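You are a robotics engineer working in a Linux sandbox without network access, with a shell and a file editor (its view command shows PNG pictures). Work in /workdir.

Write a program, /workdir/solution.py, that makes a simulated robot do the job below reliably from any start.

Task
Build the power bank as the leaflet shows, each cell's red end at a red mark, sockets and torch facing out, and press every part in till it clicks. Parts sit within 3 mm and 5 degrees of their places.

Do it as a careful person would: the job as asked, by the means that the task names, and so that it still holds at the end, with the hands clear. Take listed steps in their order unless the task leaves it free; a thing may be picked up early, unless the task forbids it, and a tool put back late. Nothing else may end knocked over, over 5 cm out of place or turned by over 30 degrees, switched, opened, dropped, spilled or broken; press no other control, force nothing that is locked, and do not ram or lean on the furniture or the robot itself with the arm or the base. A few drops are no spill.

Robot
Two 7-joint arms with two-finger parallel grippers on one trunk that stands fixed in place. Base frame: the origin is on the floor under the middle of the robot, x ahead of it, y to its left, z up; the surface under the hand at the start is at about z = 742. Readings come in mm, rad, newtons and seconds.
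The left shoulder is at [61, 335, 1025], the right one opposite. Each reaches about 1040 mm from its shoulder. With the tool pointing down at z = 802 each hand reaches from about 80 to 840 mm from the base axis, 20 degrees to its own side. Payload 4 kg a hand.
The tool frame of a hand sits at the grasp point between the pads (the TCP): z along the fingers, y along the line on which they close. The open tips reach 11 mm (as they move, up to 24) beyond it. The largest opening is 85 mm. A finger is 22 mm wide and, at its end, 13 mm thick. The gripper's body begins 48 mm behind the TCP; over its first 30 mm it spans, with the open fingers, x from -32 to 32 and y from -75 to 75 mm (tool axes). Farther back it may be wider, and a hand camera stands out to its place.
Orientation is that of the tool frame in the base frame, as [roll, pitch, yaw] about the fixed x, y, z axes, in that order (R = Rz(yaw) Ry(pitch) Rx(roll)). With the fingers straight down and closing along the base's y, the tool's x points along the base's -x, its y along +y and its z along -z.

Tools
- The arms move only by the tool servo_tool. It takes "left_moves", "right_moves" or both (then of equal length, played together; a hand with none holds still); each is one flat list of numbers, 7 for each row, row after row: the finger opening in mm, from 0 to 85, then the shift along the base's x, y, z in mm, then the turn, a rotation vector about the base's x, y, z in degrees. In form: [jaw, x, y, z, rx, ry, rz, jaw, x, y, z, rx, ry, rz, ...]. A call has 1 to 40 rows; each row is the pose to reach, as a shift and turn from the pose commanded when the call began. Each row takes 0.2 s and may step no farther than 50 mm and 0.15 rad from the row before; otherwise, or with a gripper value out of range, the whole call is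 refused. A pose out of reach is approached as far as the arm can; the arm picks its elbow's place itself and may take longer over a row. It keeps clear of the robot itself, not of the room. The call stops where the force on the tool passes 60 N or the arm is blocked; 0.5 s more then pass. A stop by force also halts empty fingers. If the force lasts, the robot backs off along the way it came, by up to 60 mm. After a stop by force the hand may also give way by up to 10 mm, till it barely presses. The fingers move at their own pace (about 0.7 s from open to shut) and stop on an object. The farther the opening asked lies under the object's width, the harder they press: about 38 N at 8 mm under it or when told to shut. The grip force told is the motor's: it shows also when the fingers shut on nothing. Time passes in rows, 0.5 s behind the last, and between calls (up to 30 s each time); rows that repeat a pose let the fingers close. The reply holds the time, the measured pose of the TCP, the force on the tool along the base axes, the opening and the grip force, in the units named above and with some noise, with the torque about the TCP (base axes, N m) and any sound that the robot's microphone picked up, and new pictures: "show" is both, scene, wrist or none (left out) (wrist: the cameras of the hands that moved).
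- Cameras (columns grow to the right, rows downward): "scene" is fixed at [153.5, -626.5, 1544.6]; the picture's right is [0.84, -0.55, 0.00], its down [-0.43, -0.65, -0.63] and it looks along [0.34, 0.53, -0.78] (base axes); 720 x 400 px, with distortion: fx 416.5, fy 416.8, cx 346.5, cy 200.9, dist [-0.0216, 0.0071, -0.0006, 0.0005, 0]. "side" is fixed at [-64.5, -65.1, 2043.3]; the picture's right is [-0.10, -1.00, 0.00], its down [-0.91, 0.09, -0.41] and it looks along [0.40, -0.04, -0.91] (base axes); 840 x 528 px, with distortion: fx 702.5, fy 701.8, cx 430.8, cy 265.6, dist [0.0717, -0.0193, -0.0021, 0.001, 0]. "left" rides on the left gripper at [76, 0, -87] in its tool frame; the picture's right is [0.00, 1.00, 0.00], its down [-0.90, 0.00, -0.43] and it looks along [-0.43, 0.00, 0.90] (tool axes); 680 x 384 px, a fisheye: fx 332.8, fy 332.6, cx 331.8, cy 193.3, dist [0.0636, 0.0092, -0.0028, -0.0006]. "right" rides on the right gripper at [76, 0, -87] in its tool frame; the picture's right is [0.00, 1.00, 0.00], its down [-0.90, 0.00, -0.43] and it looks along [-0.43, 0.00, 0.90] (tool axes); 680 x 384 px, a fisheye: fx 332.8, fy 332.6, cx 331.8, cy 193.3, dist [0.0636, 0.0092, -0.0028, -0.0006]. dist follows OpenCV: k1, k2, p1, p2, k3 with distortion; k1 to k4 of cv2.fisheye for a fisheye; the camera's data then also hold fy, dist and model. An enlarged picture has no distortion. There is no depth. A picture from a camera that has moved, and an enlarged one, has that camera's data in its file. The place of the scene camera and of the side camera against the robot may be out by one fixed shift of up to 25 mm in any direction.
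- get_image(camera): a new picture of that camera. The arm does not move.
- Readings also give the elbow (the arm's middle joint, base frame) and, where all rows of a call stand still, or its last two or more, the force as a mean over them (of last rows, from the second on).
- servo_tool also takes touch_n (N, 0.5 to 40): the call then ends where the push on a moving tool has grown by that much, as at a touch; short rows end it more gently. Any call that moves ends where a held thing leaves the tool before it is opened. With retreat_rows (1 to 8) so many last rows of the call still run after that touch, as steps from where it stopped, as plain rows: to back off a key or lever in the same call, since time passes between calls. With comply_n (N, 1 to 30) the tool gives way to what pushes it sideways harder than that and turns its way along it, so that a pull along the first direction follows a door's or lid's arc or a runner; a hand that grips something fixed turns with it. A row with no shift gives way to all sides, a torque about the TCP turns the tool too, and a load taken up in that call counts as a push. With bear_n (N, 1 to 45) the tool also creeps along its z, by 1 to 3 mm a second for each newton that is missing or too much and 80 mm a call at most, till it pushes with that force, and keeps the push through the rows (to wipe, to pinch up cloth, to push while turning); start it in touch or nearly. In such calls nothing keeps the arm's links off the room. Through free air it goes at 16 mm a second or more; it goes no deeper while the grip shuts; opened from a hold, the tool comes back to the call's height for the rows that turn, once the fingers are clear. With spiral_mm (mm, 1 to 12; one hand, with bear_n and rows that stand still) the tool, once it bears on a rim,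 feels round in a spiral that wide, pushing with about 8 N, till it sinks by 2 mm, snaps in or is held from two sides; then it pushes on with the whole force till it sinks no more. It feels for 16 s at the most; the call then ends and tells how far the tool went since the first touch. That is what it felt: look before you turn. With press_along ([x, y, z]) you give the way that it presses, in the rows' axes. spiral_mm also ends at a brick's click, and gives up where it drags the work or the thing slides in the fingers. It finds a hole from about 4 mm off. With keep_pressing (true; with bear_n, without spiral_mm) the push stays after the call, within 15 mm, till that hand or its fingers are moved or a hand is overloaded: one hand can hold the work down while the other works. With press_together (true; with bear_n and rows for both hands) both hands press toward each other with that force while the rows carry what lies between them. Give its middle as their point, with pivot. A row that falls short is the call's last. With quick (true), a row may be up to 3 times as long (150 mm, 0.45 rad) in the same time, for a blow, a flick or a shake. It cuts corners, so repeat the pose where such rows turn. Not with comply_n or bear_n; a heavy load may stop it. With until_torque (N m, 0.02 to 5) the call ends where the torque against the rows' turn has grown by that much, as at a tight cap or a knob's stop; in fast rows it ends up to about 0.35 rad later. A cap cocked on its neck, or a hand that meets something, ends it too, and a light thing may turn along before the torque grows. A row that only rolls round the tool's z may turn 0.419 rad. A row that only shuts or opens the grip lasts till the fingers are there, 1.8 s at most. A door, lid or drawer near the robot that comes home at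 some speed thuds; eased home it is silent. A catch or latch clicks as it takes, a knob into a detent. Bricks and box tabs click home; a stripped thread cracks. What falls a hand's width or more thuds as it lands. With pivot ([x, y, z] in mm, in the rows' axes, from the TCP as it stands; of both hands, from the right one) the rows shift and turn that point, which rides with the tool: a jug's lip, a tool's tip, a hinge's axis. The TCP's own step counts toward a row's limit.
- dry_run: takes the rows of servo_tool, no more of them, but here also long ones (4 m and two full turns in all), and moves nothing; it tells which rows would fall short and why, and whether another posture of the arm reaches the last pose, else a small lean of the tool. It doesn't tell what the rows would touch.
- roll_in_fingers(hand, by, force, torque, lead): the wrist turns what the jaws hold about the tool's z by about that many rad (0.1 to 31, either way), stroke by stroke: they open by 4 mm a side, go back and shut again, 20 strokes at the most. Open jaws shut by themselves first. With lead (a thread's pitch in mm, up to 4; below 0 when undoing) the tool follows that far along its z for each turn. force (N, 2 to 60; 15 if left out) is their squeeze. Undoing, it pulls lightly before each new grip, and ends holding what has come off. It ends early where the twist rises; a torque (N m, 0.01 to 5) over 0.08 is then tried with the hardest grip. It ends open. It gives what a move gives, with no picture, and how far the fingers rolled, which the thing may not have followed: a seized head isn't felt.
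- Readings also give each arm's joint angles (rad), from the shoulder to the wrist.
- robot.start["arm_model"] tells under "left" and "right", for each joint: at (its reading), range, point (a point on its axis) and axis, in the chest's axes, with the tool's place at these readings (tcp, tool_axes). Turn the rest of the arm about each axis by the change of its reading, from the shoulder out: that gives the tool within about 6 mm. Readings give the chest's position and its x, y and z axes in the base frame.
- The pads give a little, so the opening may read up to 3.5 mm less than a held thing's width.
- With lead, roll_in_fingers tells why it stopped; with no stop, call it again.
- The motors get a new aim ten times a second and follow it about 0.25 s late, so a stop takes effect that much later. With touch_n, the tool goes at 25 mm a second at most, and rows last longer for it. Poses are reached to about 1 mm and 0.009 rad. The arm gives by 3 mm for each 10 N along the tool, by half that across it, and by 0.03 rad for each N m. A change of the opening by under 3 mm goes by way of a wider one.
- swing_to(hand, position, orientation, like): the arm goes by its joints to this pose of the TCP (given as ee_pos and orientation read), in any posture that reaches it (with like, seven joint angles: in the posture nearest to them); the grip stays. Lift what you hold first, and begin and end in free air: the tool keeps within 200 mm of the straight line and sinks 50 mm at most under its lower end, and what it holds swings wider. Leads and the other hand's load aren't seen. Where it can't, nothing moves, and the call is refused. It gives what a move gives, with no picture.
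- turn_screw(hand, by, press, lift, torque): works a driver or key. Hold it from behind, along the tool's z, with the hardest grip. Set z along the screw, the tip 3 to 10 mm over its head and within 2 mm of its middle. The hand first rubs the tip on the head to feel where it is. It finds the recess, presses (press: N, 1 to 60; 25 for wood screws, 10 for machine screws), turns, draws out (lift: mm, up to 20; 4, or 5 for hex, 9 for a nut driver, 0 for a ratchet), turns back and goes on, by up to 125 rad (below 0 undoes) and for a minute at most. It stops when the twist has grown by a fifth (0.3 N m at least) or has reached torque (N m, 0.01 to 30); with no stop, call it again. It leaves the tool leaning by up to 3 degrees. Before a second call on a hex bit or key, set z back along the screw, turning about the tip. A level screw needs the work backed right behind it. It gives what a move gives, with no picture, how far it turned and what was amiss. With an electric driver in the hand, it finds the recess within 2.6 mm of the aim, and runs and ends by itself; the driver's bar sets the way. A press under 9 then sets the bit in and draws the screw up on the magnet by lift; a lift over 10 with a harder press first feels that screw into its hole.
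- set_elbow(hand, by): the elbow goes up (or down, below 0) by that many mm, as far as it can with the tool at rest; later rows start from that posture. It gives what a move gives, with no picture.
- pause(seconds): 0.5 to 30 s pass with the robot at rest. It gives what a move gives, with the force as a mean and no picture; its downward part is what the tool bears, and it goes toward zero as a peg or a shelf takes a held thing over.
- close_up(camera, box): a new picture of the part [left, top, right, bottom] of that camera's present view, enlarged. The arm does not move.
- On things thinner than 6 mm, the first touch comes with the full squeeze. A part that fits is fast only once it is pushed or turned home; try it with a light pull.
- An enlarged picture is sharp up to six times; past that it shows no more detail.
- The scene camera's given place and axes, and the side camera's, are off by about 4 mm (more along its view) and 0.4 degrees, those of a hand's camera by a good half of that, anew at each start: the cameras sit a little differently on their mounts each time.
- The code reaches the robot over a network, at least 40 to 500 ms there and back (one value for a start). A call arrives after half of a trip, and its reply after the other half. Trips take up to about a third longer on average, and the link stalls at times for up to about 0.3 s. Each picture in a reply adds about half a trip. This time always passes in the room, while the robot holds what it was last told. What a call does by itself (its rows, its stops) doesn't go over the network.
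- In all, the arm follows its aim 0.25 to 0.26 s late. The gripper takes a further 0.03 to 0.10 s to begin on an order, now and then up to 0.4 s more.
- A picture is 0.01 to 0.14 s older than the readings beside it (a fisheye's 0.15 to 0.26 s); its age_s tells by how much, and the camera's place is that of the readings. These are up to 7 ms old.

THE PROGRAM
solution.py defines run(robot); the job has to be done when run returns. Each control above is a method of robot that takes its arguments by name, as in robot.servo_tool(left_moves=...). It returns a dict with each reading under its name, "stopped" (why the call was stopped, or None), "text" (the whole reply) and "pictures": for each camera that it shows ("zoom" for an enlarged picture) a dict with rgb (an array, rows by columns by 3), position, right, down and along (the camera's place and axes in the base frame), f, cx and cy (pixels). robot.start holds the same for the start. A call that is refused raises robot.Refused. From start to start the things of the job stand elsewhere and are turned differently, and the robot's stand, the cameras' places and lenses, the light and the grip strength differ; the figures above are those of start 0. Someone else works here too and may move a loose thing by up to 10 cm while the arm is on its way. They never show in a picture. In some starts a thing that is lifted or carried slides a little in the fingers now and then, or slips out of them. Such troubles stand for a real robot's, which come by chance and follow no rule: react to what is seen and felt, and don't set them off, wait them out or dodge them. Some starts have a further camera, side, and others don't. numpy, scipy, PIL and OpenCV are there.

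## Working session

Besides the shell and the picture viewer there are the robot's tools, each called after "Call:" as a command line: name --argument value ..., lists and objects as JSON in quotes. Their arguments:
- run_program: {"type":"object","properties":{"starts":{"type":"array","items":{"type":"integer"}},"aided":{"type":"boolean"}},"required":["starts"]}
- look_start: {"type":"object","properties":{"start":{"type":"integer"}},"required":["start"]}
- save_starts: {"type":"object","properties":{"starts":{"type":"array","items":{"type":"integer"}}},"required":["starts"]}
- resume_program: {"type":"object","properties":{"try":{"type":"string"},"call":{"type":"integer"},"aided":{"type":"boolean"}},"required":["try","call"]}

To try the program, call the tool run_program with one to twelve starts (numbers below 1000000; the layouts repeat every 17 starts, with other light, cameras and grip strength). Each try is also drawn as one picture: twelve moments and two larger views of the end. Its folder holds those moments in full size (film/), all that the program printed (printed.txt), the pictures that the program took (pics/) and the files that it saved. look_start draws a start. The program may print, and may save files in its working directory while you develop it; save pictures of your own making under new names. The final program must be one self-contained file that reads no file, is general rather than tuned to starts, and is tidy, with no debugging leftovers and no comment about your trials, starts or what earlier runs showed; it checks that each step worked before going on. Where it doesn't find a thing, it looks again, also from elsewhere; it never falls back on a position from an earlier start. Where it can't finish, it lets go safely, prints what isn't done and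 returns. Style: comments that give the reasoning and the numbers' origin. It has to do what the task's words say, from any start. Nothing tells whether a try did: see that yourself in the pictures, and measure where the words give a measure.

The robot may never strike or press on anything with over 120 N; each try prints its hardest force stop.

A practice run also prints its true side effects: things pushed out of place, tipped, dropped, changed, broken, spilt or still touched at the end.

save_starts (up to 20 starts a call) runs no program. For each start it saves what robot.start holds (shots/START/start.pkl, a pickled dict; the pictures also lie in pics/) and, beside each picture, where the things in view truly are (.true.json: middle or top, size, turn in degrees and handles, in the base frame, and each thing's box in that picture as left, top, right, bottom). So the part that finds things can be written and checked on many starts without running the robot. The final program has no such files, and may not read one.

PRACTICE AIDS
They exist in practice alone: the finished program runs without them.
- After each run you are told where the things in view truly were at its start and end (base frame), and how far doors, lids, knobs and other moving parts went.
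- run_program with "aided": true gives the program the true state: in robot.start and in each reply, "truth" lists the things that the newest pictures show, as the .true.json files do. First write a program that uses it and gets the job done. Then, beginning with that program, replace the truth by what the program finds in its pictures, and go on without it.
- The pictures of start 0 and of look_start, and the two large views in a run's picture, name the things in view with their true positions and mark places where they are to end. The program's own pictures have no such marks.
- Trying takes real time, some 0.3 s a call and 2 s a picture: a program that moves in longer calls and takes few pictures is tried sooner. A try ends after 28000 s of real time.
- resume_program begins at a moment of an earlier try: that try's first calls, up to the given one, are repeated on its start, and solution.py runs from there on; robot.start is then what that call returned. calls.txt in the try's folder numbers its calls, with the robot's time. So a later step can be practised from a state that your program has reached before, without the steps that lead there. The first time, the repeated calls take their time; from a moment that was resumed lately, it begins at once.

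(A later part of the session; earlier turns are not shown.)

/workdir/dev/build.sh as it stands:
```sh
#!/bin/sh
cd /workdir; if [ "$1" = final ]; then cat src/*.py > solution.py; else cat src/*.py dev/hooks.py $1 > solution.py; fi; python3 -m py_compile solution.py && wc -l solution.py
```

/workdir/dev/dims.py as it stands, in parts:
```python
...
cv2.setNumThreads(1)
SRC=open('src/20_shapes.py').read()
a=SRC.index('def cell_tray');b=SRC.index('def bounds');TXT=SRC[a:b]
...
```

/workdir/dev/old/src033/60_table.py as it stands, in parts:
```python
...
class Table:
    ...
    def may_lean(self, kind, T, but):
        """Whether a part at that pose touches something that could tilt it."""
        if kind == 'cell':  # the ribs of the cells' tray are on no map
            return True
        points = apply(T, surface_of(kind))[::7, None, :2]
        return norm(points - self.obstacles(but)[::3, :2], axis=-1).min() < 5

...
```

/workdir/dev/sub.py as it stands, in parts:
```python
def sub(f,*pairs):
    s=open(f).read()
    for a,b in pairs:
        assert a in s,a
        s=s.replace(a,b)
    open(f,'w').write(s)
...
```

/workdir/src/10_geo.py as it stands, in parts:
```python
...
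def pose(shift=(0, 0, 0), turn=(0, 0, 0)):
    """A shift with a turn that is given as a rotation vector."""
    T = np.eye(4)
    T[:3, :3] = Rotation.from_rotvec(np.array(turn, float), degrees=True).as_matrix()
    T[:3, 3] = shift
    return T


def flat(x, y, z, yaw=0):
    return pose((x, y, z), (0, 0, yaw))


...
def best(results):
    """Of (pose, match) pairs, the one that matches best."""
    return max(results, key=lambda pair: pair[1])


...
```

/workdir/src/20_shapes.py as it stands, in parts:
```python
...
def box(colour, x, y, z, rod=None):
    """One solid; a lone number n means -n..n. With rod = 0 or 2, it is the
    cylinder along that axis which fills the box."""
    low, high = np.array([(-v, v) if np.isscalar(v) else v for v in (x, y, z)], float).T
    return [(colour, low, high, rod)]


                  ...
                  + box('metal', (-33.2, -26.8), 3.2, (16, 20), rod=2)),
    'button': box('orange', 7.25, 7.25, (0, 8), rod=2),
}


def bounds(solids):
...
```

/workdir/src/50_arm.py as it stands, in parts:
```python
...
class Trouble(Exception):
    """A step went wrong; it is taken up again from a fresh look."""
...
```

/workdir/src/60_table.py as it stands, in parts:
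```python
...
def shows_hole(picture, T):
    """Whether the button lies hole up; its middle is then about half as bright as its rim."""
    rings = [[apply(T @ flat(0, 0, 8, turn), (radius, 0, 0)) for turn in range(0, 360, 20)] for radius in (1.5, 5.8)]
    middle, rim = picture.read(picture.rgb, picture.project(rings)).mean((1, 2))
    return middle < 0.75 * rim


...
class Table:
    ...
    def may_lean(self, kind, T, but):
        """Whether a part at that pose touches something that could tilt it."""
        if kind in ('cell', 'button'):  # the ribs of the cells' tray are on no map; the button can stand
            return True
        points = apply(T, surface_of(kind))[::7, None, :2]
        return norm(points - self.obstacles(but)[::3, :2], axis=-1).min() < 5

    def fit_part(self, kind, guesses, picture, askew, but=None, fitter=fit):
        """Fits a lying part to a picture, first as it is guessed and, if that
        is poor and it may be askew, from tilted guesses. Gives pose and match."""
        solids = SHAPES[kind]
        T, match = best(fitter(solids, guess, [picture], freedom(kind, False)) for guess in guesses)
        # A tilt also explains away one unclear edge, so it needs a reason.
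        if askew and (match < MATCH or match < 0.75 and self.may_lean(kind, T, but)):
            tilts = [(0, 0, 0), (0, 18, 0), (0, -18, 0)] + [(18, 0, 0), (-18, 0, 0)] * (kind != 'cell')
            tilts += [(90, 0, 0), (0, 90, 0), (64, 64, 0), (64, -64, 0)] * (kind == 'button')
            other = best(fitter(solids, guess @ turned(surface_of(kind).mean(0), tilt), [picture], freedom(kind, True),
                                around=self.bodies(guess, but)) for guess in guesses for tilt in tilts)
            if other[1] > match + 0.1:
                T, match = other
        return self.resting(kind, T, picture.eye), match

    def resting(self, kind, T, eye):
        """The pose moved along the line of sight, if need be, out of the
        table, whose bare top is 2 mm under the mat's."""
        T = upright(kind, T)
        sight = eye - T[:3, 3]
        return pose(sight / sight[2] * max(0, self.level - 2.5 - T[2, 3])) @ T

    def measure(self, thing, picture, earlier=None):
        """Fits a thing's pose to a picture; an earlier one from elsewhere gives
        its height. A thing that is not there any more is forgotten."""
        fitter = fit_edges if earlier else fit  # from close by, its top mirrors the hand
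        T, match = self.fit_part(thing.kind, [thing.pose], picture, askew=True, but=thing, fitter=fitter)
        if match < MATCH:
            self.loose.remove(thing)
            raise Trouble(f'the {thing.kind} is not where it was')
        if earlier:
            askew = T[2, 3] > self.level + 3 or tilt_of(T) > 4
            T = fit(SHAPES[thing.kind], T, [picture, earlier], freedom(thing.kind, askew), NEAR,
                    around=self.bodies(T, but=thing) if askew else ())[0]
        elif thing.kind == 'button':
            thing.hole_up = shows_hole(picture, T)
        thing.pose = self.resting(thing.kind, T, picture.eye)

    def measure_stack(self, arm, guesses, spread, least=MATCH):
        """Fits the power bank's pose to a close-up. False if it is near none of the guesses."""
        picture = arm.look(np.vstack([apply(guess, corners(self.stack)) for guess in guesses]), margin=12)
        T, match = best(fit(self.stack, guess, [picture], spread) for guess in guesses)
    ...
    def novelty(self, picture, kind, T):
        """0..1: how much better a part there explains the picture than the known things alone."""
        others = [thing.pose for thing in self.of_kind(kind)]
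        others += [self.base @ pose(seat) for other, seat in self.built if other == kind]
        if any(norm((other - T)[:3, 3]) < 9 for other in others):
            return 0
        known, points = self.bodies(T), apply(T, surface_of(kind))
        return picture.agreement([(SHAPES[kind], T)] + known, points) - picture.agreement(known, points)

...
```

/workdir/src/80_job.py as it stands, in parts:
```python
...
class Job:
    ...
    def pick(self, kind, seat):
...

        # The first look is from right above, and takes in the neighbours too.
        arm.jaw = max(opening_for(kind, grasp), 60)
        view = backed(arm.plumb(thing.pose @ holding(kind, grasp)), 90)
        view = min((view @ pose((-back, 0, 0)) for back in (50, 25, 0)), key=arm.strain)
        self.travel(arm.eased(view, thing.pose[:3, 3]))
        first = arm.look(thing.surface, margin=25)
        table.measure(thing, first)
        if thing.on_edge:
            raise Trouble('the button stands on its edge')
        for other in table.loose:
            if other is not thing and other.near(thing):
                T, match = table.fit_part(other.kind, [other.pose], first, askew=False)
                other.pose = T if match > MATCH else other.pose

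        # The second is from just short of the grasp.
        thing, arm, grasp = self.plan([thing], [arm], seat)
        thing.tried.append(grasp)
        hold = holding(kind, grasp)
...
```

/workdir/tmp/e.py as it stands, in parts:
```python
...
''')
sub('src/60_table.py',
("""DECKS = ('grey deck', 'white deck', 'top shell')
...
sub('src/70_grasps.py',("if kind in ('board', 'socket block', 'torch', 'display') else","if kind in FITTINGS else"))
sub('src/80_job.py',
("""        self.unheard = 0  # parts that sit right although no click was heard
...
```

```bash
cd /workdir; cat src/40_search.py src/50_arm.py; cat dev/exp8.py dev/shuffle.py
```

```text
# ---------------------------------------------------------------- search
GRID = 2.0  # mm; about two pixels of a hand camera at survey height


def template(solids):
    """(colour, weight, sample points) for each colour that a shape shows from
    above, and points just outside each of its four sides."""
    high = bounds(solids)[1]
    pitch = 1 if high[0] > 30 else 0.5
    points, colours = top_view(solids, pitch, rim=8)
    groups = []
    for colour in np.unique(colours):
        inward = pitch * cv2.distanceTransform((colours == colour).astype(np.uint8), cv2.DIST_L2, 3)
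        chosen = points[(inward > 2.5) & (inward < 6.5) if colour == 'none' else inward > 1.4]
        chosen = np.random.default_rng(0).permutation(chosen)
        if colour == 'none':
            sides = [chosen[sign * chosen[:, i] > high[i]][:24] for i in (0, 1) for sign in (-1, 1)]
        elif colour != 'any' and len(chosen) * pitch ** 2 > 30:  # smaller patches blur away
            groups.append((str(colour), len(chosen) ** 0.5, chosen[:60]))
    # The main colour comes first: the largest one that the bare table does not share.
    groups.sort(key=lambda group: (group[0] in ('white', 'metal'), -group[1]))
    total = sum(weight for _, weight, _ in groups)
    return [(colour, weight / total, points) for colour, weight, points in groups], sides


def seen_from_above(picture, colour, x, y, z):
    """A colour map laid on a level grid, and where on it the view is free."""
    pixels = picture.project(np.dstack([x, y, np.full_like(x, z)]))
    shown = picture.read(picture.clear, pixels) * picture.inside(pixels)
    return picture.read(colour, pixels) * shown, shown


def candidates(solids, picture, level, area, least=0.5):
    """Where in the area (x0, y0, x1, y1) the picture looks like that shape
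    lying on a surface at that level. Gives (score 0..1, pose), the best first."""
    groups, sides = template(solids)
    size, height = bounds(solids)[1][:2], bounds(solids)[1][2]
    rim = int((norm(size) + 12) / GRID)
    x, y = np.meshgrid(*(np.arange(area[i] - rim * GRID, area[i + 2] + rim * GRID, GRID) for i in (0, 1)))
    layers = []
    for colour, _, points in groups:
        layer, shown = seen_from_above(picture, colour, x, y, level + points[:, 2].mean())
        layers.append(layer + 0.2 * (1 - shown))

    # Seen at a slant, a shape ends at its foot on the near side and at its top on the far one.
    beyond = np.minimum(*(seen_from_above(picture, groups[0][0], x, y, level + z)[0] for z in (0, height)))

    # Whatever its turn, a shape needs its colours within its reach: a cheap first sieve.
    keep = np.zeros(x.shape, bool)
    keep[rim:-rim, rim:-rim] = True
    for (_, _, points), layer in zip(groups[:2], layers):
        span = 2 * int(np.percentile(norm(points[:, :2], axis=1), 25) / GRID) + 1
        keep &= cv2.dilate(cv2.blur(layer, (2, 2)), np.ones((span, span))) > 0.3
    spots = np.flatnonzero(keep)

    def mean(layer, points, yaw):
        steps = np.rint(apply(flat(0, 0, 0, yaw), points)[:, :2] / GRID).astype(int)
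        return layer.ravel()[spots[:, None] + steps @ (1, x.shape[1])].mean(1)

    scores, yaws = np.zeros((2, len(spots)))
    for yaw in range(0, 360, 4 if size[0] > 50 else 10):
        # A part ends where its shape does: its main colour goes on at no side.
        score = 1 - 0.6 * np.max([mean(beyond, side, yaw) for side in sides], 0)
        for (_, weight, points), layer in zip(groups, layers):
            score *= (0.02 + mean(layer, points, yaw)) ** weight
        yaws[score > scores] = yaw
        scores = np.maximum(scores, score)

    found, places = [], np.c_[x.ravel()[spots], y.ravel()[spots], 0 * scores]
    while len(found) < 12 and scores.max(initial=0) > least:
        i = scores.argmax()
        found.append((float(scores[i]), flat(*places[i, :2], level, yaws[i])))
        scores[(abs(apply(inverse(found[-1][1]), places)[:, :2]) < 3 * least * size).all(1)] = 0
    return found


def lookalikes(solids, T):
    """A candidate pose and those that a rough view takes for it: turned end for end about
    its middle, about a cell tray's inner marks, about a cell's green part (with the red
    end of the next cell) or about the socket block's black bar (with the table for metal)."""
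    others = {'mark': MARKS[0], 'red': -5.7, 'black': 5}
    pivots = sorted({0} | {others.get(solid[0], 0) for solid in solids})
    return [T] + [T @ turned((x, 0, 0), (0, 0, 180)) for x in pivots]


# ---------------------------------------------------------------- arms
UPPER_ARM, FOREARM, HAND = 421, 314, 310  # link lengths, as in robot.start['arm_model']
PARKING = {'left': 360, 'right': -450}  # y; a wall stands left of the table


class Trouble(Exception):
    """A step went wrong; it is taken up again from a fresh look."""


class Failure(Exception):
    """The job cannot be finished."""


def backed(T, distance):
    """The tool pose drawn back along the fingers."""
    return T @ pose((0, 0, -distance))


class Arm:
    """One arm with its gripper and its hand camera."""

    def __init__(self, robot, side):
        self.robot, self.side, self.reply = robot, side, robot.start
        self.sign = 1 if side == 'right' else -1
        self.shoulder = np.add(robot.start['arm_model'][side]['point'][1], robot.start['chest position'])
        self.aim = self.tool  # the commanded pose, from which rows count
        self.jaw, self.width = 85, 0  # the opening asked for; that of the load
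        self.load = None  # what the fingers hold: (kind, its pose in the tool frame)
        self.snaps = self.pops = 0  # how often a part was heard to click in, and to spring out
        self.lens, self.gain = robot.start['pictures'][side], 1.0
        axes = Rotation.from_matrix(np.transpose([self.lens[key] for key in ('right', 'down', 'along')]))
        self.stated = inverse(self.tool) @ pose(self.lens['position'], axes.as_rotvec(degrees=True))
        self.mount = self.stated  # the camera's pose in the tool frame

    def read(self, name):
        return np.array(self.reply[f'{self.side}_{name}'])

    @property
    def tool(self):
        return pose(self.read('ee_pos'), Rotation.from_euler('xyz', self.read('orientation')).as_rotvec(degrees=True))

    @property
    def joints(self):
        return np.degrees(self.read('joint angles'))

    def turn_to(self, T):
        """The angle between the commanded pose and that one."""
        return norm(turn_of(T @ inverse(self.aim)))

    def call(self, control, **arguments):
        try:
            self.reply = getattr(self.robot, control)(**arguments)
        except self.robot.Refused as refusal:
            raise Trouble(f'{control} was refused: {refusal}') from refusal
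        heard = str(self.reply.get('heard'))
        self.snaps += heard.count('snap')
        self.pops += heard.count('pop')

    # The wrist's roll counts from the line from shoulder to wrist. Its joint
    # is in the middle at 180 degrees and ends near 5 and 355.

    def wrist(self, T):
        return apply(T, (0, 0, -HAND)) - self.shoulder

    def bearing(self, T):
        return np.degrees(np.arctan2(*self.wrist(T)[1::-1]))

    def unfold(self, T):
        """A tool pose as x, y, z, lean about x and y, and roll."""
        axis = np.cross((0, 0, -1), T[:3, 2])
        lean = unit(axis) * np.degrees(np.arcsin(norm(axis)))
        return np.r_[T[:3, 3], lean[:2], (yaw_of(pose(turn=-lean) @ T @ DOWN) - self.bearing(T)) % 360]

    def fold(self, numbers):
        T = pose(numbers[:3], (*numbers[3:5], 0)) @ DOWN
        return T @ pose(turn=(0, 0, -self.bearing(T) - numbers[5]))

    def cramped(self, T):
        """By about how many mm the wrist is too near the shoulder: the elbow's
        range ends at 243 mm, and an upright upper arm is a singular posture."""
        wrist = self.wrist(T)
        span = norm(wrist)
        opposite = np.clip((UPPER_ARM ** 2 + span ** 2 - FOREARM ** 2) / (2 * UPPER_ARM * span), -1, 1)
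        slope = np.degrees(np.arcsin(wrist[2] / span) + np.arccos(opposite))
        return max(0, 256 - span, 4 * (slope - 80))

    def strain(self, T):
        """0 for a pose that the arm takes with ease; it grows toward the limits."""
        stretched = max(0, norm(self.wrist(T)) - (UPPER_ARM + FOREARM - 20))
        rolled = max(0, abs(self.unfold(T)[5] - 180) - 145)
        # The hand keeps clear of the waiting one, and the wrist of the trunk.
        other, wrist = PARKING['left' if self.side == 'right' else 'right'], backed(T, HAND)[:3, 3]
        across = max(0, *(self.sign * (y - other) + 190 for y in (T[1, 3], wrist[1])))
        return self.cramped(T) + stretched + rolled ** 2 / 40 + across + max(0, 150 - wrist[0])

    def plumb(self, T):
        """The pose with its fingers straight down."""
        return self.fold(self.unfold(T) * (1, 1, 1, 0, 0, 1))

    def eased(self, T, centre):
        """The pose leaned about a point, just enough for the wrist to be comfortable."""
        outward = np.cross((0, 0, 1), unit(self.wrist(T) * (1, 1, 0)))
        poses = [turned(centre, outward * lean) @ T for lean in range(-18, 19, 3)]
        return min(poses, key=lambda P: self.strain(P) + 0.1 * norm(turn_of(P @ inverse(T))))

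    def play(self, poses, **options):
        """Runs through the poses, one to a row. False if the robot stopped on the way."""
        for first in range(0, len(poses), 40):
            chunk = poses[first:first + 40]
            rows = [[self.jaw, *(T - self.aim)[:3, 3], *turn_of(T @ inverse(self.aim))] for T in chunk]
            self.call('servo_tool', **{f'{self.side}_moves': np.ravel(rows).tolist()}, **options)
            self.aim = self.tool if self.reply['stopped'] else chunk[-1]
            if self.load and (self.read('opening') < self.width - 4 or 'left the tool' in str(self.reply['stopped'])):
                self.load = None
                raise Trouble('the part slipped out of the fingers')
            if self.reply['stopped']:
                return False
        return True

    def go(self, *goals, intrusion=lambda T: 0, too_low=lambda T: 0):
        """Moves through free air from goal to goal and comes to rest. Between them it
        gives way to its own shoulder, to what stands at the back and to what is below."""
        here = self.unfold(self.aim)
        joint = self.sign * self.joints[6] + 180
        here[5] = joint + wrap(here[5] - joint)
        poses = []
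        for goal in goals:
            there = self.unfold(goal)
            if abs(wrap(there[5] - here[5])) < 12:  # not a full turn for a small correction
                there[5] = here[5] + wrap(there[5] - here[5])
            allowed = {f: max(0, f(self.fold(here)), f(goal)) for f in (self.cramped, intrusion, too_low)}

            def between(t):
                numbers = here + (there - here) * t
                for f in (intrusion, self.cramped, self.cramped, self.cramped, too_low):
                    T = self.fold(numbers)
                    way = (-1, 0, 0) if f is intrusion else (0, 0, 1) if f is too_low else self.wrist(T) * (1, 1, 0)
                    numbers[:3] += unit(np.array(way)) * max(0, f(T) - allowed[f])
                return self.fold(numbers)

            # The robot allows 50 mm and 8.6 degrees a row. A load goes slowly, so that it
            # does not fly or roll far if it is lost. The speed swells and fades like a sine.
            pace = 10 if self.load else 40
            shares = np.linspace(0, 1, int(abs(there - here).max() / 3) + 2)
            line = [between(t) for t in shares]
            rows = np.cumsum([0] + [max(norm((b - a)[:3, 3]) / pace, norm(turn_of(b @ inverse(a))) / 7.5)
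                                    for a, b in zip(line, line[1:])])
            phases = np.linspace(0, np.pi, int(rows[-1] * np.pi / 2) + 3)[1:-1]
            poses += [between(t) for t in np.interp(rows[-1] * (1 - np.cos(phases)) / 2, rows, shares)] + [goal]
            here = there
        if not self.play(poses + poses[-1:] * 2):
            raise Trouble(f'the {self.side} arm was stopped on its way')
        if norm((self.tool - self.aim)[:3, 3]) > 10 or self.turn_to(self.tool) > 3:
            self.aim = self.tool
            self.tidy()  # an elbow that has swung toward the trunk blocks every further move
            raise Trouble(f'the {self.side} arm did not reach its goal')

    def feel(self, goal, force, pace):
        """Creeps to the goal by pace mm a row. True if the push grew by that force first."""
        shift, turn = (goal - self.aim)[:3, 3], turn_of(goal @ inverse(self.aim))
        count = int(max(norm(shift) / pace, norm(turn))) + 1
        start = pose(turn=turn_of(self.aim))
        return not self.play([pose(self.aim[:3, 3] + shift * t, turn * t) @ start
                              for t in np.arange(1, count + 1) / count], touch_n=force)

    def settle(self, goal, within):
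        """Every move ends about half a millimetre off, each time anew. So the move is
        repeated till the hand happens to be near enough, and the mean miss is made up
        for. The demand eases slowly, so that the last try is not just any one."""
        if self.turn_to(goal) > 3 or norm((goal - self.aim)[:3, 3]) > 10:
            self.go(goal)
        for tries in range(30):
            miss = (self.tool - goal)[:3, 3]
            if norm(miss * (1, 1, 0.5)) < within * (1 + tries / 20):
                return
            self.aim = pose((self.tool - self.aim)[:3, 3] / (tries + 3)) @ self.aim
            self.play([raised(goal, 0.6), goal, goal])

    def grip(self, jaw):
        self.jaw = jaw
        self.play([self.aim] * 2)

    def tidy(self):
        """Brings the elbow back to the top, where the roll has its full range."""
        for _ in range(3):
            sideways = np.cross((0, 0, 1), unit(self.wrist(self.aim) * (1, 1, 0)))
            if abs((self.read('elbow') - self.shoulder) @ sideways) > 70:
                self.call('set_elbow', hand=self.side, by=100)

    def park(self):
        """Waits high at its own side of the table."""
        goal = flat(460, PARKING[self.side], 980, 90 * self.sign) @ DOWN
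        if norm((self.aim - goal)[:3, 3]) > 20:
            self.go(raised(self.aim, max(0, 880 - self.aim[2, 3])), goal)

    def wake(self):
        """Takes the elbow-up posture from which all later moves are planned."""
        if min(self.joints[[1, 5]]) < 0:
            goal = flat(520, -335 * self.sign, 1000, 90 * self.sign) @ DOWN
            like = np.radians([0, 25, 0, 85, 0, 70, -90])
            self.call('swing_to', hand=self.side, position=goal[:3, 3].tolist(), like=like.tolist(),
                      orientation=Rotation.from_matrix(goal[:3, :3]).as_euler('xyz').tolist())
            self.aim = self.tool
        self.park()
        self.tidy()

    def look(self, points=None, margin=8):
        """The whole view, or a close-up of the points with a margin in mm."""
        for _ in range(4):  # the arm creeps on for a moment after a move
            before = self.tool
            self.call('pause', seconds=0.5)
            if norm(apply(self.tool, (0, 0, 80)) - apply(before, (0, 0, 80))) < 0.2:
                break
        # The tool's reading and the mount give a steadier place than the picture tells.
        place = self.tool @ self.mount
        if points is None:
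            data = self.robot.get_image(camera=self.side)['pictures'][self.side]
        else:
            pixels, size = Picture(self.lens, place, [], 1).project(points), np.array(self.lens['rgb'].shape[1::-1])
            low, high = np.clip(pixels.min(0), 0, size), np.clip(pixels.max(0), 0, size)
            half = np.maximum((high - low) / 2 + margin * self.lens['f'] / norm(points.mean(0) - place[:3, 3]), 50)
            box = np.r_[np.maximum((low + high) / 2 - half, 0), np.minimum((low + high) / 2 + half, size)]
            data = self.robot.close_up(camera=self.side, box=box.astype(int).tolist())['pictures']['zoom']
        bodies = [(gripper(self.read('opening')), self.tool)]
        if self.load:
            bodies.append((SHAPES[self.load[0]], self.tool @ self.load[1]))
        picture = Picture(data, place, bodies, self.gain)
        self.gain = picture.gain
        return picture

    def calibrate(self, solids, T, views):
        """Fits the camera's mount to (tool pose, picture) views of one shape that
        lies level, and gives the shape's pose. The spread holds the mount near the
        stated one, to twice the stated error, and the shape at its felt height."""
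        mount = self.mount
        spread = np.array([5, 5, 5, 0.3, 0.3, 0.3, 30, 30, 0.02, 0.05, 0.05, 10])
        for reach in (9, 4, 1.5, 1.2):
            rows = []
            for tool, picture in views:
                picture.place = tool @ mount
                points, across, found, clear = picture.edges(solids, T, reach)
                levers = np.hstack([-lever(points, across, picture.place), lever(points, across, T)])
                rows.append((levers, found, clear))
            off = inverse(self.stated) @ mount
            step = solve(*map(np.concatenate, zip(*rows)), np.r_[off[:3, 3], turn_of(off), np.zeros(6)], spread, reach)
            mount, T = mount @ pose(step[:3], step[3:6]), T @ pose(step[6:9], step[9:])
        tool, picture = views[-1]
        picture.place = tool @ mount
        if fit(solids, T, [picture], spread=[0.01] * 6, reaches=[1.2])[1] < 0.6:
            raise Trouble('the views of the bottom shell disagree')
        self.mount = mount
        return T


# practise: turning the button over, again and again
_sh = shows_hole
def shows_hole(picture, T):
    rings = [[apply(T @ flat(0, 0, 8, turn), (radius, 0, 0)) for turn in range(0, 360, 20)] for radius in (1.5, 5.8)]
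    m, r = picture.read(picture.rgb, picture.project(rings)).mean((1, 2)); _log('HOLE', round(m / r, 2), picture.data.get('call')); print('hole', round(m / r, 2), round(tilt_of(T)))
    return _sh(picture, T)
_wrap(Job, 'turn_over', lambda s, t: (_log('turn_over', t.on_edge, _p(t.pose), s.plan_tipping(t)[0]), print('turn', t.on_edge, s.plan_tipping(t)[1].side, round(s.plan_tipping(t)[0]))))
_wrap(Arm, 'grip', after=lambda s, r, jaw: _log('      q', s.side, s.joints.round(), _p(s.tool)))
def _build(job):
    global FROM_EDGE
    table = job.table; edge = FROM_EDGE; plan = ['full', 'full', 'half', 'full left', 'full left', 'half']
    for i in range(16):
        try:
            b = table.of_kind('button')
            if b and b[0].on_edge: job.turn_over(b[0]); continue
            thing, grasp = job.pick('button', (-30, 0, 64))
            if not plan: break
            what = plan.pop(0); print(what)
            left = 'left' in what
            job.set_aside(lambda T: job.plan_tipping(Thing('button', T))[0] + left * 40 * (job.plan_tipping(Thing('button', T))[1].side != 'left'))
            if what == 'half': FROM_EDGE = Tipping((0, 0), 5, 0)
            try: job.turn_over(table.loose[-1])
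            finally: FROM_EDGE = edge
        except Trouble as e:
            print('trouble', e); job.recover('button')
Job.build = _build


# practise: new layouts, made by moving the parts about before a fresh job begins
import zlib as _z
from scipy.spatial import cKDTree as _Tree
HANDLING['bottom shell'] = Handling(0, (74, 25.5), 5, 17, 0, ())
def _put(job, rng, box_):
    arm, table = job.arm, job.table; kind, load = arm.load
    points = table.obstacles(); tree = _Tree(points[:, :2])
    mat = cv2.morphologyEx(table.mat.astype(np.uint8), cv2.MORPH_CLOSE, np.ones((17, 17))) > 0
    tight, edge, goal = rng.random() < .7, rng.random() < .25 and kind != 'bottom shell', None
    for i in range(6000):
        T = flat(rng.uniform(*box_[:2]), rng.uniform(*box_[2:]), table.level, rng.uniform(0, 360))
        P = apply(T, surface_of(kind)[::5]); gap = tree.query(P[:, :2])[0].min(); on = mat[table.index(P)]
        if gap < (15 if kind == 'bottom shell' else 9) or P[:, 0].min() < table.x[table.mat].min() + 5 or P[:, 0].max() > table.back - 5: continue
        if not on.all() and not (edge and T[1, 3] < -200): continue
        if i < 3000 and (on.all() if edge else tight and gap > 22): continue
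        tool = T @ inverse(load)
        if arm.strain(tool) > 6 or table.intrusion(tool) > 0 or overlap(tool, arm.width + 7, points) > 1.5: continue
        goal = tool; break
    if goal is None: return job.set_aside()
    _log('PUT', kind, _p(T), 'gap', round(gap))
    job.travel(raised(goal, 32)); arm.feel(raised(goal, -8), force=3, pace=2.5)
    table.loose.append(Thing(kind, upright(kind, arm.tool @ load))); job.let_go()
_prepare = Job.prepare
def _shuffled(job):
    _prepare(job); table = job.table; robot = job.arm.robot
    rng = np.random.default_rng(_z.crc32(robot.start['pictures']['scene']['rgb'].tobytes()))
    kinds = ['bottom shell'] + list(rng.permutation(['grey deck', 'white deck', 'top shell'])[:2]) + list(rng.permutation(FITTINGS + ('button',))[:4]) + ['cell'] * 2
    for kind in map(str, kinds):
        try:
            if kind == 'bottom shell':
                base = table.base; table.track_stack(job.arm)
                arm, hold = cheapest((a.strain(table.base @ holding(kind, g)) + g.effort + 3 * overlap(table.base @ holding(kind, g), 61, np.vstack([t.surface for t in table.loose])), (a, holding(kind, g)))
                                     for a in job.arms for g in grasps_of(kind) if not g.interim and not g.lean and g.gap == 6)
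                job.use(arm); arm.jaw = 61; job.travel(raised(table.base @ hold, 110)); job.check_stack(); goal = table.base @ hold
                arm.go(raised(goal, 30)); arm.feel(goal, 4, 3); arm.grip(0)
                if arm.read('opening') < 45: raise Trouble('no shell')
                arm.load, arm.width = (kind, inverse(hold)), float(arm.read('opening')); arm.go(raised(arm.aim, 15))
                table.base = flat(2000, 0, table.level)
                try: _put(job, rng, (250, 580, -280, 160))
                finally: table.base = base
                table.base = flat(*table.loose[-1].pose[:2, 3], table.level, yaw_of(table.loose.pop().pose))
            else:
                job.pick(kind, (0, 0, 30)); _put(job, rng, (220, 700, -470, 450))
        except Trouble as e:
            _log('shuffle trouble', e)
            try: job.recover(kind if kind != 'bottom shell' else 'cell')
            except Trouble: pass
    job.arm.jaw = 85; job.withdraw(); old = job.arms; job.__init__(robot)
    for a, b in zip(job.arms, old): a.reply, a.aim = b.reply, b.aim
    _log('SHUFFLED'); print('(shuffled)'); _prepare(job)
Job.prepare = _shuffled
```

```bash
cd /workdir; cat dev/show.py dev/sub.py; cat dev/hooks.py | head -80; cat runs/037_start262/printed.txt; cat runs/037_start265/printed.txt
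```

```text
"""show.py run call [call...] : overlays of the fits that used these pictures"""
import sys;sys.path[:0]=['/workdir/dev']
from lib import *
@functools.cache
def picfile(run,call):
    log=pickle.load(open(run+'/log.pkl','rb'))[0];k=sum(n in('get_image','close_up') for n,_,_ in log[:call])
    return sorted([f for f in glob.glob(f'{run}/pics/*.png') if '/000_' not in f],key=lambda f:int(os.path.basename(f).split('_')[0]))[k-1]
def getfit(run,f,i=0):
    d,place,hid,gain=f['pics'][i];d=dict(d);d['rgb']=cv2.imread(picfile(run,d['call']))[...,::-1].copy()
    hid=[(SHAPES[f['name']] if f['name'] in SHAPES and len(s)==len(SHAPES[f['name']]) and s[0][0]!='hand' else s,T) for s,T in hid]
    return Picture(d,place,hid,gain)
def fits(run): return pickle.load(open(run+'/log.pkl','rb'))[1]
if __name__=='__main__':
    ims=[]
    for a in sys.argv[1:]:
        if not a[0].isdigit() or '_' in a: run=glob.glob('/workdir/runs/'+a)[0];F=fits(run);continue
        c,_,j=a.partition('.');c=int(c);fs=[f for f in F if f['pics'][0][0]['call']==c]
        if not fs: ims.append(cv2.imread(picfile(run,c))[...,::-1]);continue
        f=fs[int(j)] if j else max(fs,key=lambda f:f['m']);p=getfit(run,f);s=SHAPES.get(f['name'],f['solids'])
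        im=overlay(p,[(s,f['T']),*f['around']]);cv2.putText(im,f"{a} {f['name']} {f['m']:.2f}",(5,22),0,.7,(255,255,255),2);ims.append(im)
    mont(ims,min(len(ims),3 if len(ims)>4 else 2),size=680 if len(ims)<=2 else 520 if len(ims)<=4 else 450)
def sub(f,*pairs):
    s=open(f).read()
    for a,b in pairs:
        assert a in s,a
        s=s.replace(a,b)
    open(f,'w').write(s)
def between(f,a,b,new):
    s=open(f).read();i=s.index(a);j=s.index(b,i) if b else len(s)
    open(f,'w').write(s[:i]+new+s[j:])


# ======== development only
import pickle as _pk, time as _tm, traceback as _tb
np.set_printoptions(precision=2, suppress=True, linewidth=200)
_L = open('trace.txt', 'w'); _FITS = []; _S = dict(n=0, clock=0, pics=0, job=None)
def _log(*a):
    _L.write(f"[{_S['n']} {_S['clock']:.0f}] " + ' '.join(str(x) for x in a) + '\n'); _L.flush()
def _p(T): return f"{T[:3,3]} y{yaw_of(T):.1f} t{np.degrees(np.arccos(np.clip(abs(T[2,2]),0,1))):.1f}"
def _name(solids):
    return next((k for k, v in SHAPES.items() if v is solids), 'stack')
class _Rec:
    def __init__(s, robot):
        s._r = robot; s.start = robot.start; s.Refused = robot.Refused; s.log = []
    def __getattr__(s, n):
        f = getattr(s._r, n)
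        def call(**k):
            r = f(**k); _S['n'] += 1; _S['clock'] = r.get('clock', _S['clock'])
            for p in (r.get('pictures') or {}).values(): p['call'] = _S['n']
            if r.get('truth'): _S['truth'] = r['truth']
            s.log.append((n, k, {a: b for a, b in r.items() if a not in ('pictures', 'text')}))
            if r.get('heard'): _log('   HEARD', r['heard'])
            if r.get('stopped') and 'as much as was asked' not in r['stopped']: _log('   STOPPED', r['stopped'])
            return r
        return call
_fit = fit_edges
def fit_edges(solids, guess, pictures, spread, reaches=(7, 4, 2, 1.2), around=()):
    T, e = _fit(solids, guess, pictures, spread, reaches, around); d = inverse(guess) @ T; m = e * pictures[0].likeness(solids, T, around); k = dict(around=around)
    _log('   fit', _name(solids), f'm{m:.2f} e{e:.2f}', _p(T), 'd', d[:3, 3], turn_of(d), 'pic', [p.data.get('call') for p in pictures])
    _FITS.append(dict(name=_name(solids), solids=solids, guess=guess, T=T, m=m, spread=spread, around=k.get('around', ()), pics=[({a: b for a, b in p.data.items() if a != 'rgb'}, p.place, p.hidden_by, p.gain) for p in pictures]))
    return T, e
def _wrap(cls, name, before=None, after=None):
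    f = getattr(cls, name, None)
    if f is None: return
    def g(self, *a, **k):
        if before: before(self, *a, **k)
        try: r = f(self, *a, **k)
        except Trouble as e:
            if not getattr(e, 'told', 0): _log('TROUBLE in', name, e); e.told = 1
            raise
        if after: after(self, r, *a, **k)
        return r
    setattr(cls, name, g)
_wrap(Job, 'install', lambda s, attempt: _log('=====', *s.table.todo[0], 'try', attempt, 'fast', s.fastened, len(s.table.built)))
for _n in 'pick carry place secure recover set_aside find find_stack press_home let_go nudge reseat'.split():
    _wrap(Job, _n, lambda s, *a, _n=_n, **k: _log(_n), (lambda s, r, *a, **k: _log('  left', r)) if _n == 'press_home' else None)
_wrap(Job, 'plan', after=lambda s, g, *a, **k: _log('  plan', g[1].side, np.array(g[2], float).round(1), _p(g[0].pose), 'ov', round(overlap(g[0].pose @ holding(g[0].kind, g[2]), opening_for(g[0].kind, g[2]), s.table.obstacles(g[0])), 1), 'tool', g[1].unfold(g[0].pose @ holding(g[0].kind, g[2]))[3:].round()))
_wrap(Job, 'travel', lambda s, goal: s.arm.load and _log('   to', _p(goal), 'risk', s.table.risk(s.arm.load[0])[s.table.index(np.linspace(s.arm.aim[:3, 3], goal[:3, 3], 10))].round(1)))
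_wrap(Job, 'feel_level', after=lambda s, r: _log('level', s.table.level))
_wrap(Job, 'prepare', after=lambda s, r: _log('stock', s.table.back, [(t.kind, *t.pose[:3, 3].round().astype(int).tolist()) for t in s.table.loose]))
_wrap(Arm, 'calibrate', after=lambda s, r, *a: _log('mount', s.side, s.mount[:3, 3], _p(r)))
_wrap(Arm, 'feel', after=lambda s, r, goal, force, pace: _log('   feel', force, 'touch' if r else 'free', 'tool-goal', (s.tool - goal)[:3, 3], 'z', round(s.tool[2, 3], 2), 'F', s.read('force')))
_wrap(Arm, 'settle', lambda s, *a, **k: _S.update(n0=_S['n']), lambda s, r, goal, within: _log('   settle', within, 'n', _S['n'] - _S['n0'], (s.tool - goal)[:3, 3], turn_of(s.tool @ inverse(goal))))
_wrap(Arm, 'grip', after=lambda s, r, jaw: _log('   grip', round(jaw), s.read('opening'), 'F', s.read('force')))
_wrap(Arm, 'go', after=lambda s, r, *a, **k: (norm((s.tool - s.aim)[:3, 3]) > 3 or abs(s.joints[6]) > 165 or norm(s.read('force')) > 5) and _log('   go', s.side, (s.tool - s.aim)[:3, 3], s.joints.round(), 'F', s.read('force')))
_wrap(Arm, 'tidy', lambda s: _S.update(q=s.joints, n1=_S['n'], e=s.read('elbow')), lambda s, r: _S['n'] > _S['n1'] and _log('   tidy', _S['n'] - _S['n1'], _S['q'].round(), s.joints.round(), _S['e'].round()))
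_wrap(Job, 'check_both', after=lambda s, r: _log('  seated', _p(s.seated(s.table.todo[0][1])), 'load', _p(s.arm.load[1])))
def _truth():
    return [(t['name'], *map(int, t['centre']), t['tilt']) for t in _S.get('truth', []) if t['tilt'] > 3 or t['centre'][2] > 759]
_wrap(Table, 'scan', lambda s, *a, **k: _S.update(old=list(s.loose)), lambda s, r, *a, **k: _log('  scan -', [t.kind for t in _S['old'] if t not in s.loose], '+', [(t.kind, _p(t.pose)) for t in s.loose if t not in _S['old']]))
_run = run
def run(robot):
    robot = _Rec(robot); t0 = _tm.time(); c0 = _tm.process_time()
    try: _run(robot)
    except Exception:
        _log(_tb.format_exc()); print(_tb.format_exc()[-600:])
    finally:
        _log('real', round(_tm.time() - t0), 'cpu', round(_tm.process_time() - c0)); _pk.dump((robot.log, _FITS), open('log.pkl', 'wb'))
hole 0.99 0
full
turn False right 2
trouble the fingers did not close on the button
hole 0.54 0
full
turn False right 0
hole 1.13 76
trouble the button stands on its edge
turn True right 10
trouble the fingers did not close on the button
hole 1.0 0
half
turn False right 1
hole 1.28 3
trouble the right arm did not reach its goal
Stopped, as the right arm did not reach its goal. Not put in: cell, cell, cell, cell, grey deck, cell, cell, cell, cell, white deck, board, socket block, torch, display, top shell, button
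hole 1.0 0
full
turn False right 2
trouble the button is not where it was
hole 0.64 0
full
turn False right 2
hole 1.01 14
half
turn False right 0
hole 1.19 71
trouble the button stands on its edge
turn True right 0
trouble the fingers did not close on the button
turn True right 0
hole 0.99 0
full left
turn False left 4
hole 0.47 11
full left
turn False left 2
hole 1.2 76
trouble the button stands on its edge
turn True left 0
trouble the fingers did not close on the button
hole 1.04 0
half
turn False left 2
hole 0.7 87
trouble the button stands on its edge
turn True left 0
hole 1.0 0
The power bank is built.
```

```bash
cd /workdir; cat dev/lib.py | head -40; python3 - <<'E'
import sys; sys.path[:0]=['dev']
from sub import *
sub('src/20_shapes.py', ("""    'button': box('orange', 7.25, 7.25, (0, 8), rod=2),
}
""", """    'button': box('orange', 7.25, 7.25, (0, 8), rod=2),
}
STANDING = box('orange', 4, 7.25, (0, 14.5), rod=0)  # the button on its edge
"""))
sub('src/60_table.py',
("""        if kind in ('cell', 'button'):  # the ribs of the cells' tray are on no map; the button can stand
""", """        if kind == 'cell':  # the ribs of the cells' tray are on no map
"""),
("""            tilts += [(90, 0, 0), (0, 90, 0), (64, 64, 0), (64, -64, 0)] * (kind == 'button')
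""", ""),
("""                T, match = other
        return self.resting""", """                T, match = other
        if askew and kind == 'button' and match < 0.75:
            spot, standing = best(fitter(STANDING, flat(*guesses[0][:2, 3], self.level, yaw), [picture],
                                         (8, 8, 1.2, 0.01, 0.7, 20)) for yaw in range(0, 180, 30))
            if standing > max(match + 0.1, 0.6):
                T, match = spot @ pose((-4, 0, 7.25), (0, 90, 0)), standing
        return self.resting"""),
("""        thing.pose = self.resting(thing.kind, T, picture.eye)

""", """        thing.pose = self.resting(thing.kind, T, picture.eye)
        if thing.on_edge:
            raise Trouble('the button stands on its edge')

"""),
("middle < 0.75 * rim", "middle < 0.82 * rim"))
sub('src/80_job.py', ("""        if thing.on_edge:
            raise Trouble('the button stands on its edge')
        for other""", """        for other"""))
E
dev/build.sh dev/exp8.py; grep -n "fit button" runs/037_start26[25]/trace.txt | awk '{print $1, $NF}' | sed 's/.*start\(...\).*\[\([0-9]*\) /\1 \2 /' | uniq -c | head -80
```

```text
import sys,glob,os
sys.path[:0]=['/workdir/dev']
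from data import *
np.set_printoptions(precision=2,suppress=True,linewidth=170)
for _f in sorted(glob.glob('/workdir/src/*.py')): exec(compile(open(_f).read(),_f,'exec'))
def truepose(t):
    k=KIND[t['name']]
    return k,flat(t['centre'][0],t['centre'][1],t['centre'][2]-9.2 if k=='cell' else t['foot_top_z'][0],t['yaw'])
X0=np.array([[0,-.902,-.431,75.75],[1,0,0,0],[0,-.431,.902,-87.1],[0,0,0,1]]);X0[:3,:3]=Rotation.from_matrix(X0[:3,:3]).as_matrix()
def pic(o,mount=X0):
    p=Picture(o['pic'],o['tool']@mount,[(gripper(o['jaw']),o['tool'])],1);p.tool=o['tool'];return p
def overlay(p,bodies,reach=1.2,scale=1):
    im=np.ascontiguousarray(p.data['rgb'].copy());im=cv2.resize(im,None,fx=scale,fy=scale)
    P,A,F,C=p.edges(*bodies[0],reach,bodies[1:])
    for u,f,c in zip((p.project(P)+.5)*scale-.5,F,C):
        col=(0,255,0) if c>.3 and abs(f)<.3 else (255,255,0) if c>.3 and abs(f)<.6 else (255,0,255) if c>.3 else (0,255,255)
        cv2.circle(im,(int(u[0]*8),int(u[1]*8)),12,col,-1,cv2.LINE_AA,3)
    return im
def mont(ims,cols,out='tmp/a.png',size=None):
    if size: ims=[cv2.resize(i,(size,int(size*i.shape[0]/i.shape[1])),interpolation=cv2.INTER_AREA) for i in ims]
    h=max(i.shape[0] for i in ims);w=max(i.shape[1] for i in ims)
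    im=np.zeros((h*((len(ims)+cols-1)//cols),w*cols,3),np.uint8)
    for k,i in enumerate(ims): im[h*(k//cols):h*(k//cols)+i.shape[0],w*(k%cols):w*(k%cols)+i.shape[1]]=i
    cv2.imwrite(out,im[...,::-1])
1863 solution.py
      2 262 91 [91]
      1 262 162 [162]
      1 262 167 [167]
      1 262 167 162]
      2 262 196 [196]
      1 262 200 [200]
      1 262 205 [205]
      1 262 205 200]
     10 262 233 [233]
      2 262 254 [254]
      1 262 257 [257]
      1 262 262 [262]
      1 262 262 257]
     10 262 290 [290]
     10 262 297 [297]
      1 262 297 290]
      2 265 69 [69]
      1 265 147 [147]
      1 265 153 [153]
      1 265 153 147]
     10 265 181 [181]
      2 265 191 [191]
      1 265 195 [195]
      1 265 200 [200]
      1 265 200 195]
     10 265 226 [226]
     10 265 231 [231]
      1 265 231 226]
     10 265 257 [257]
     20 265 277 [277]
      1 265 290 [290]
      1 265 296 [296]
      1 265 296 290]
     10 265 328 [328]
      1 265 334 [334]
      1 265 334 328]
     10 265 363 [363]
      2 265 385 [385]
      1 265 389 [389]
      1 265 394 [394]
      1 265 394 389]
     10 265 423 [423]
      1 265 443 [443]
      1 265 449 [449]
      1 265 449 443]
```

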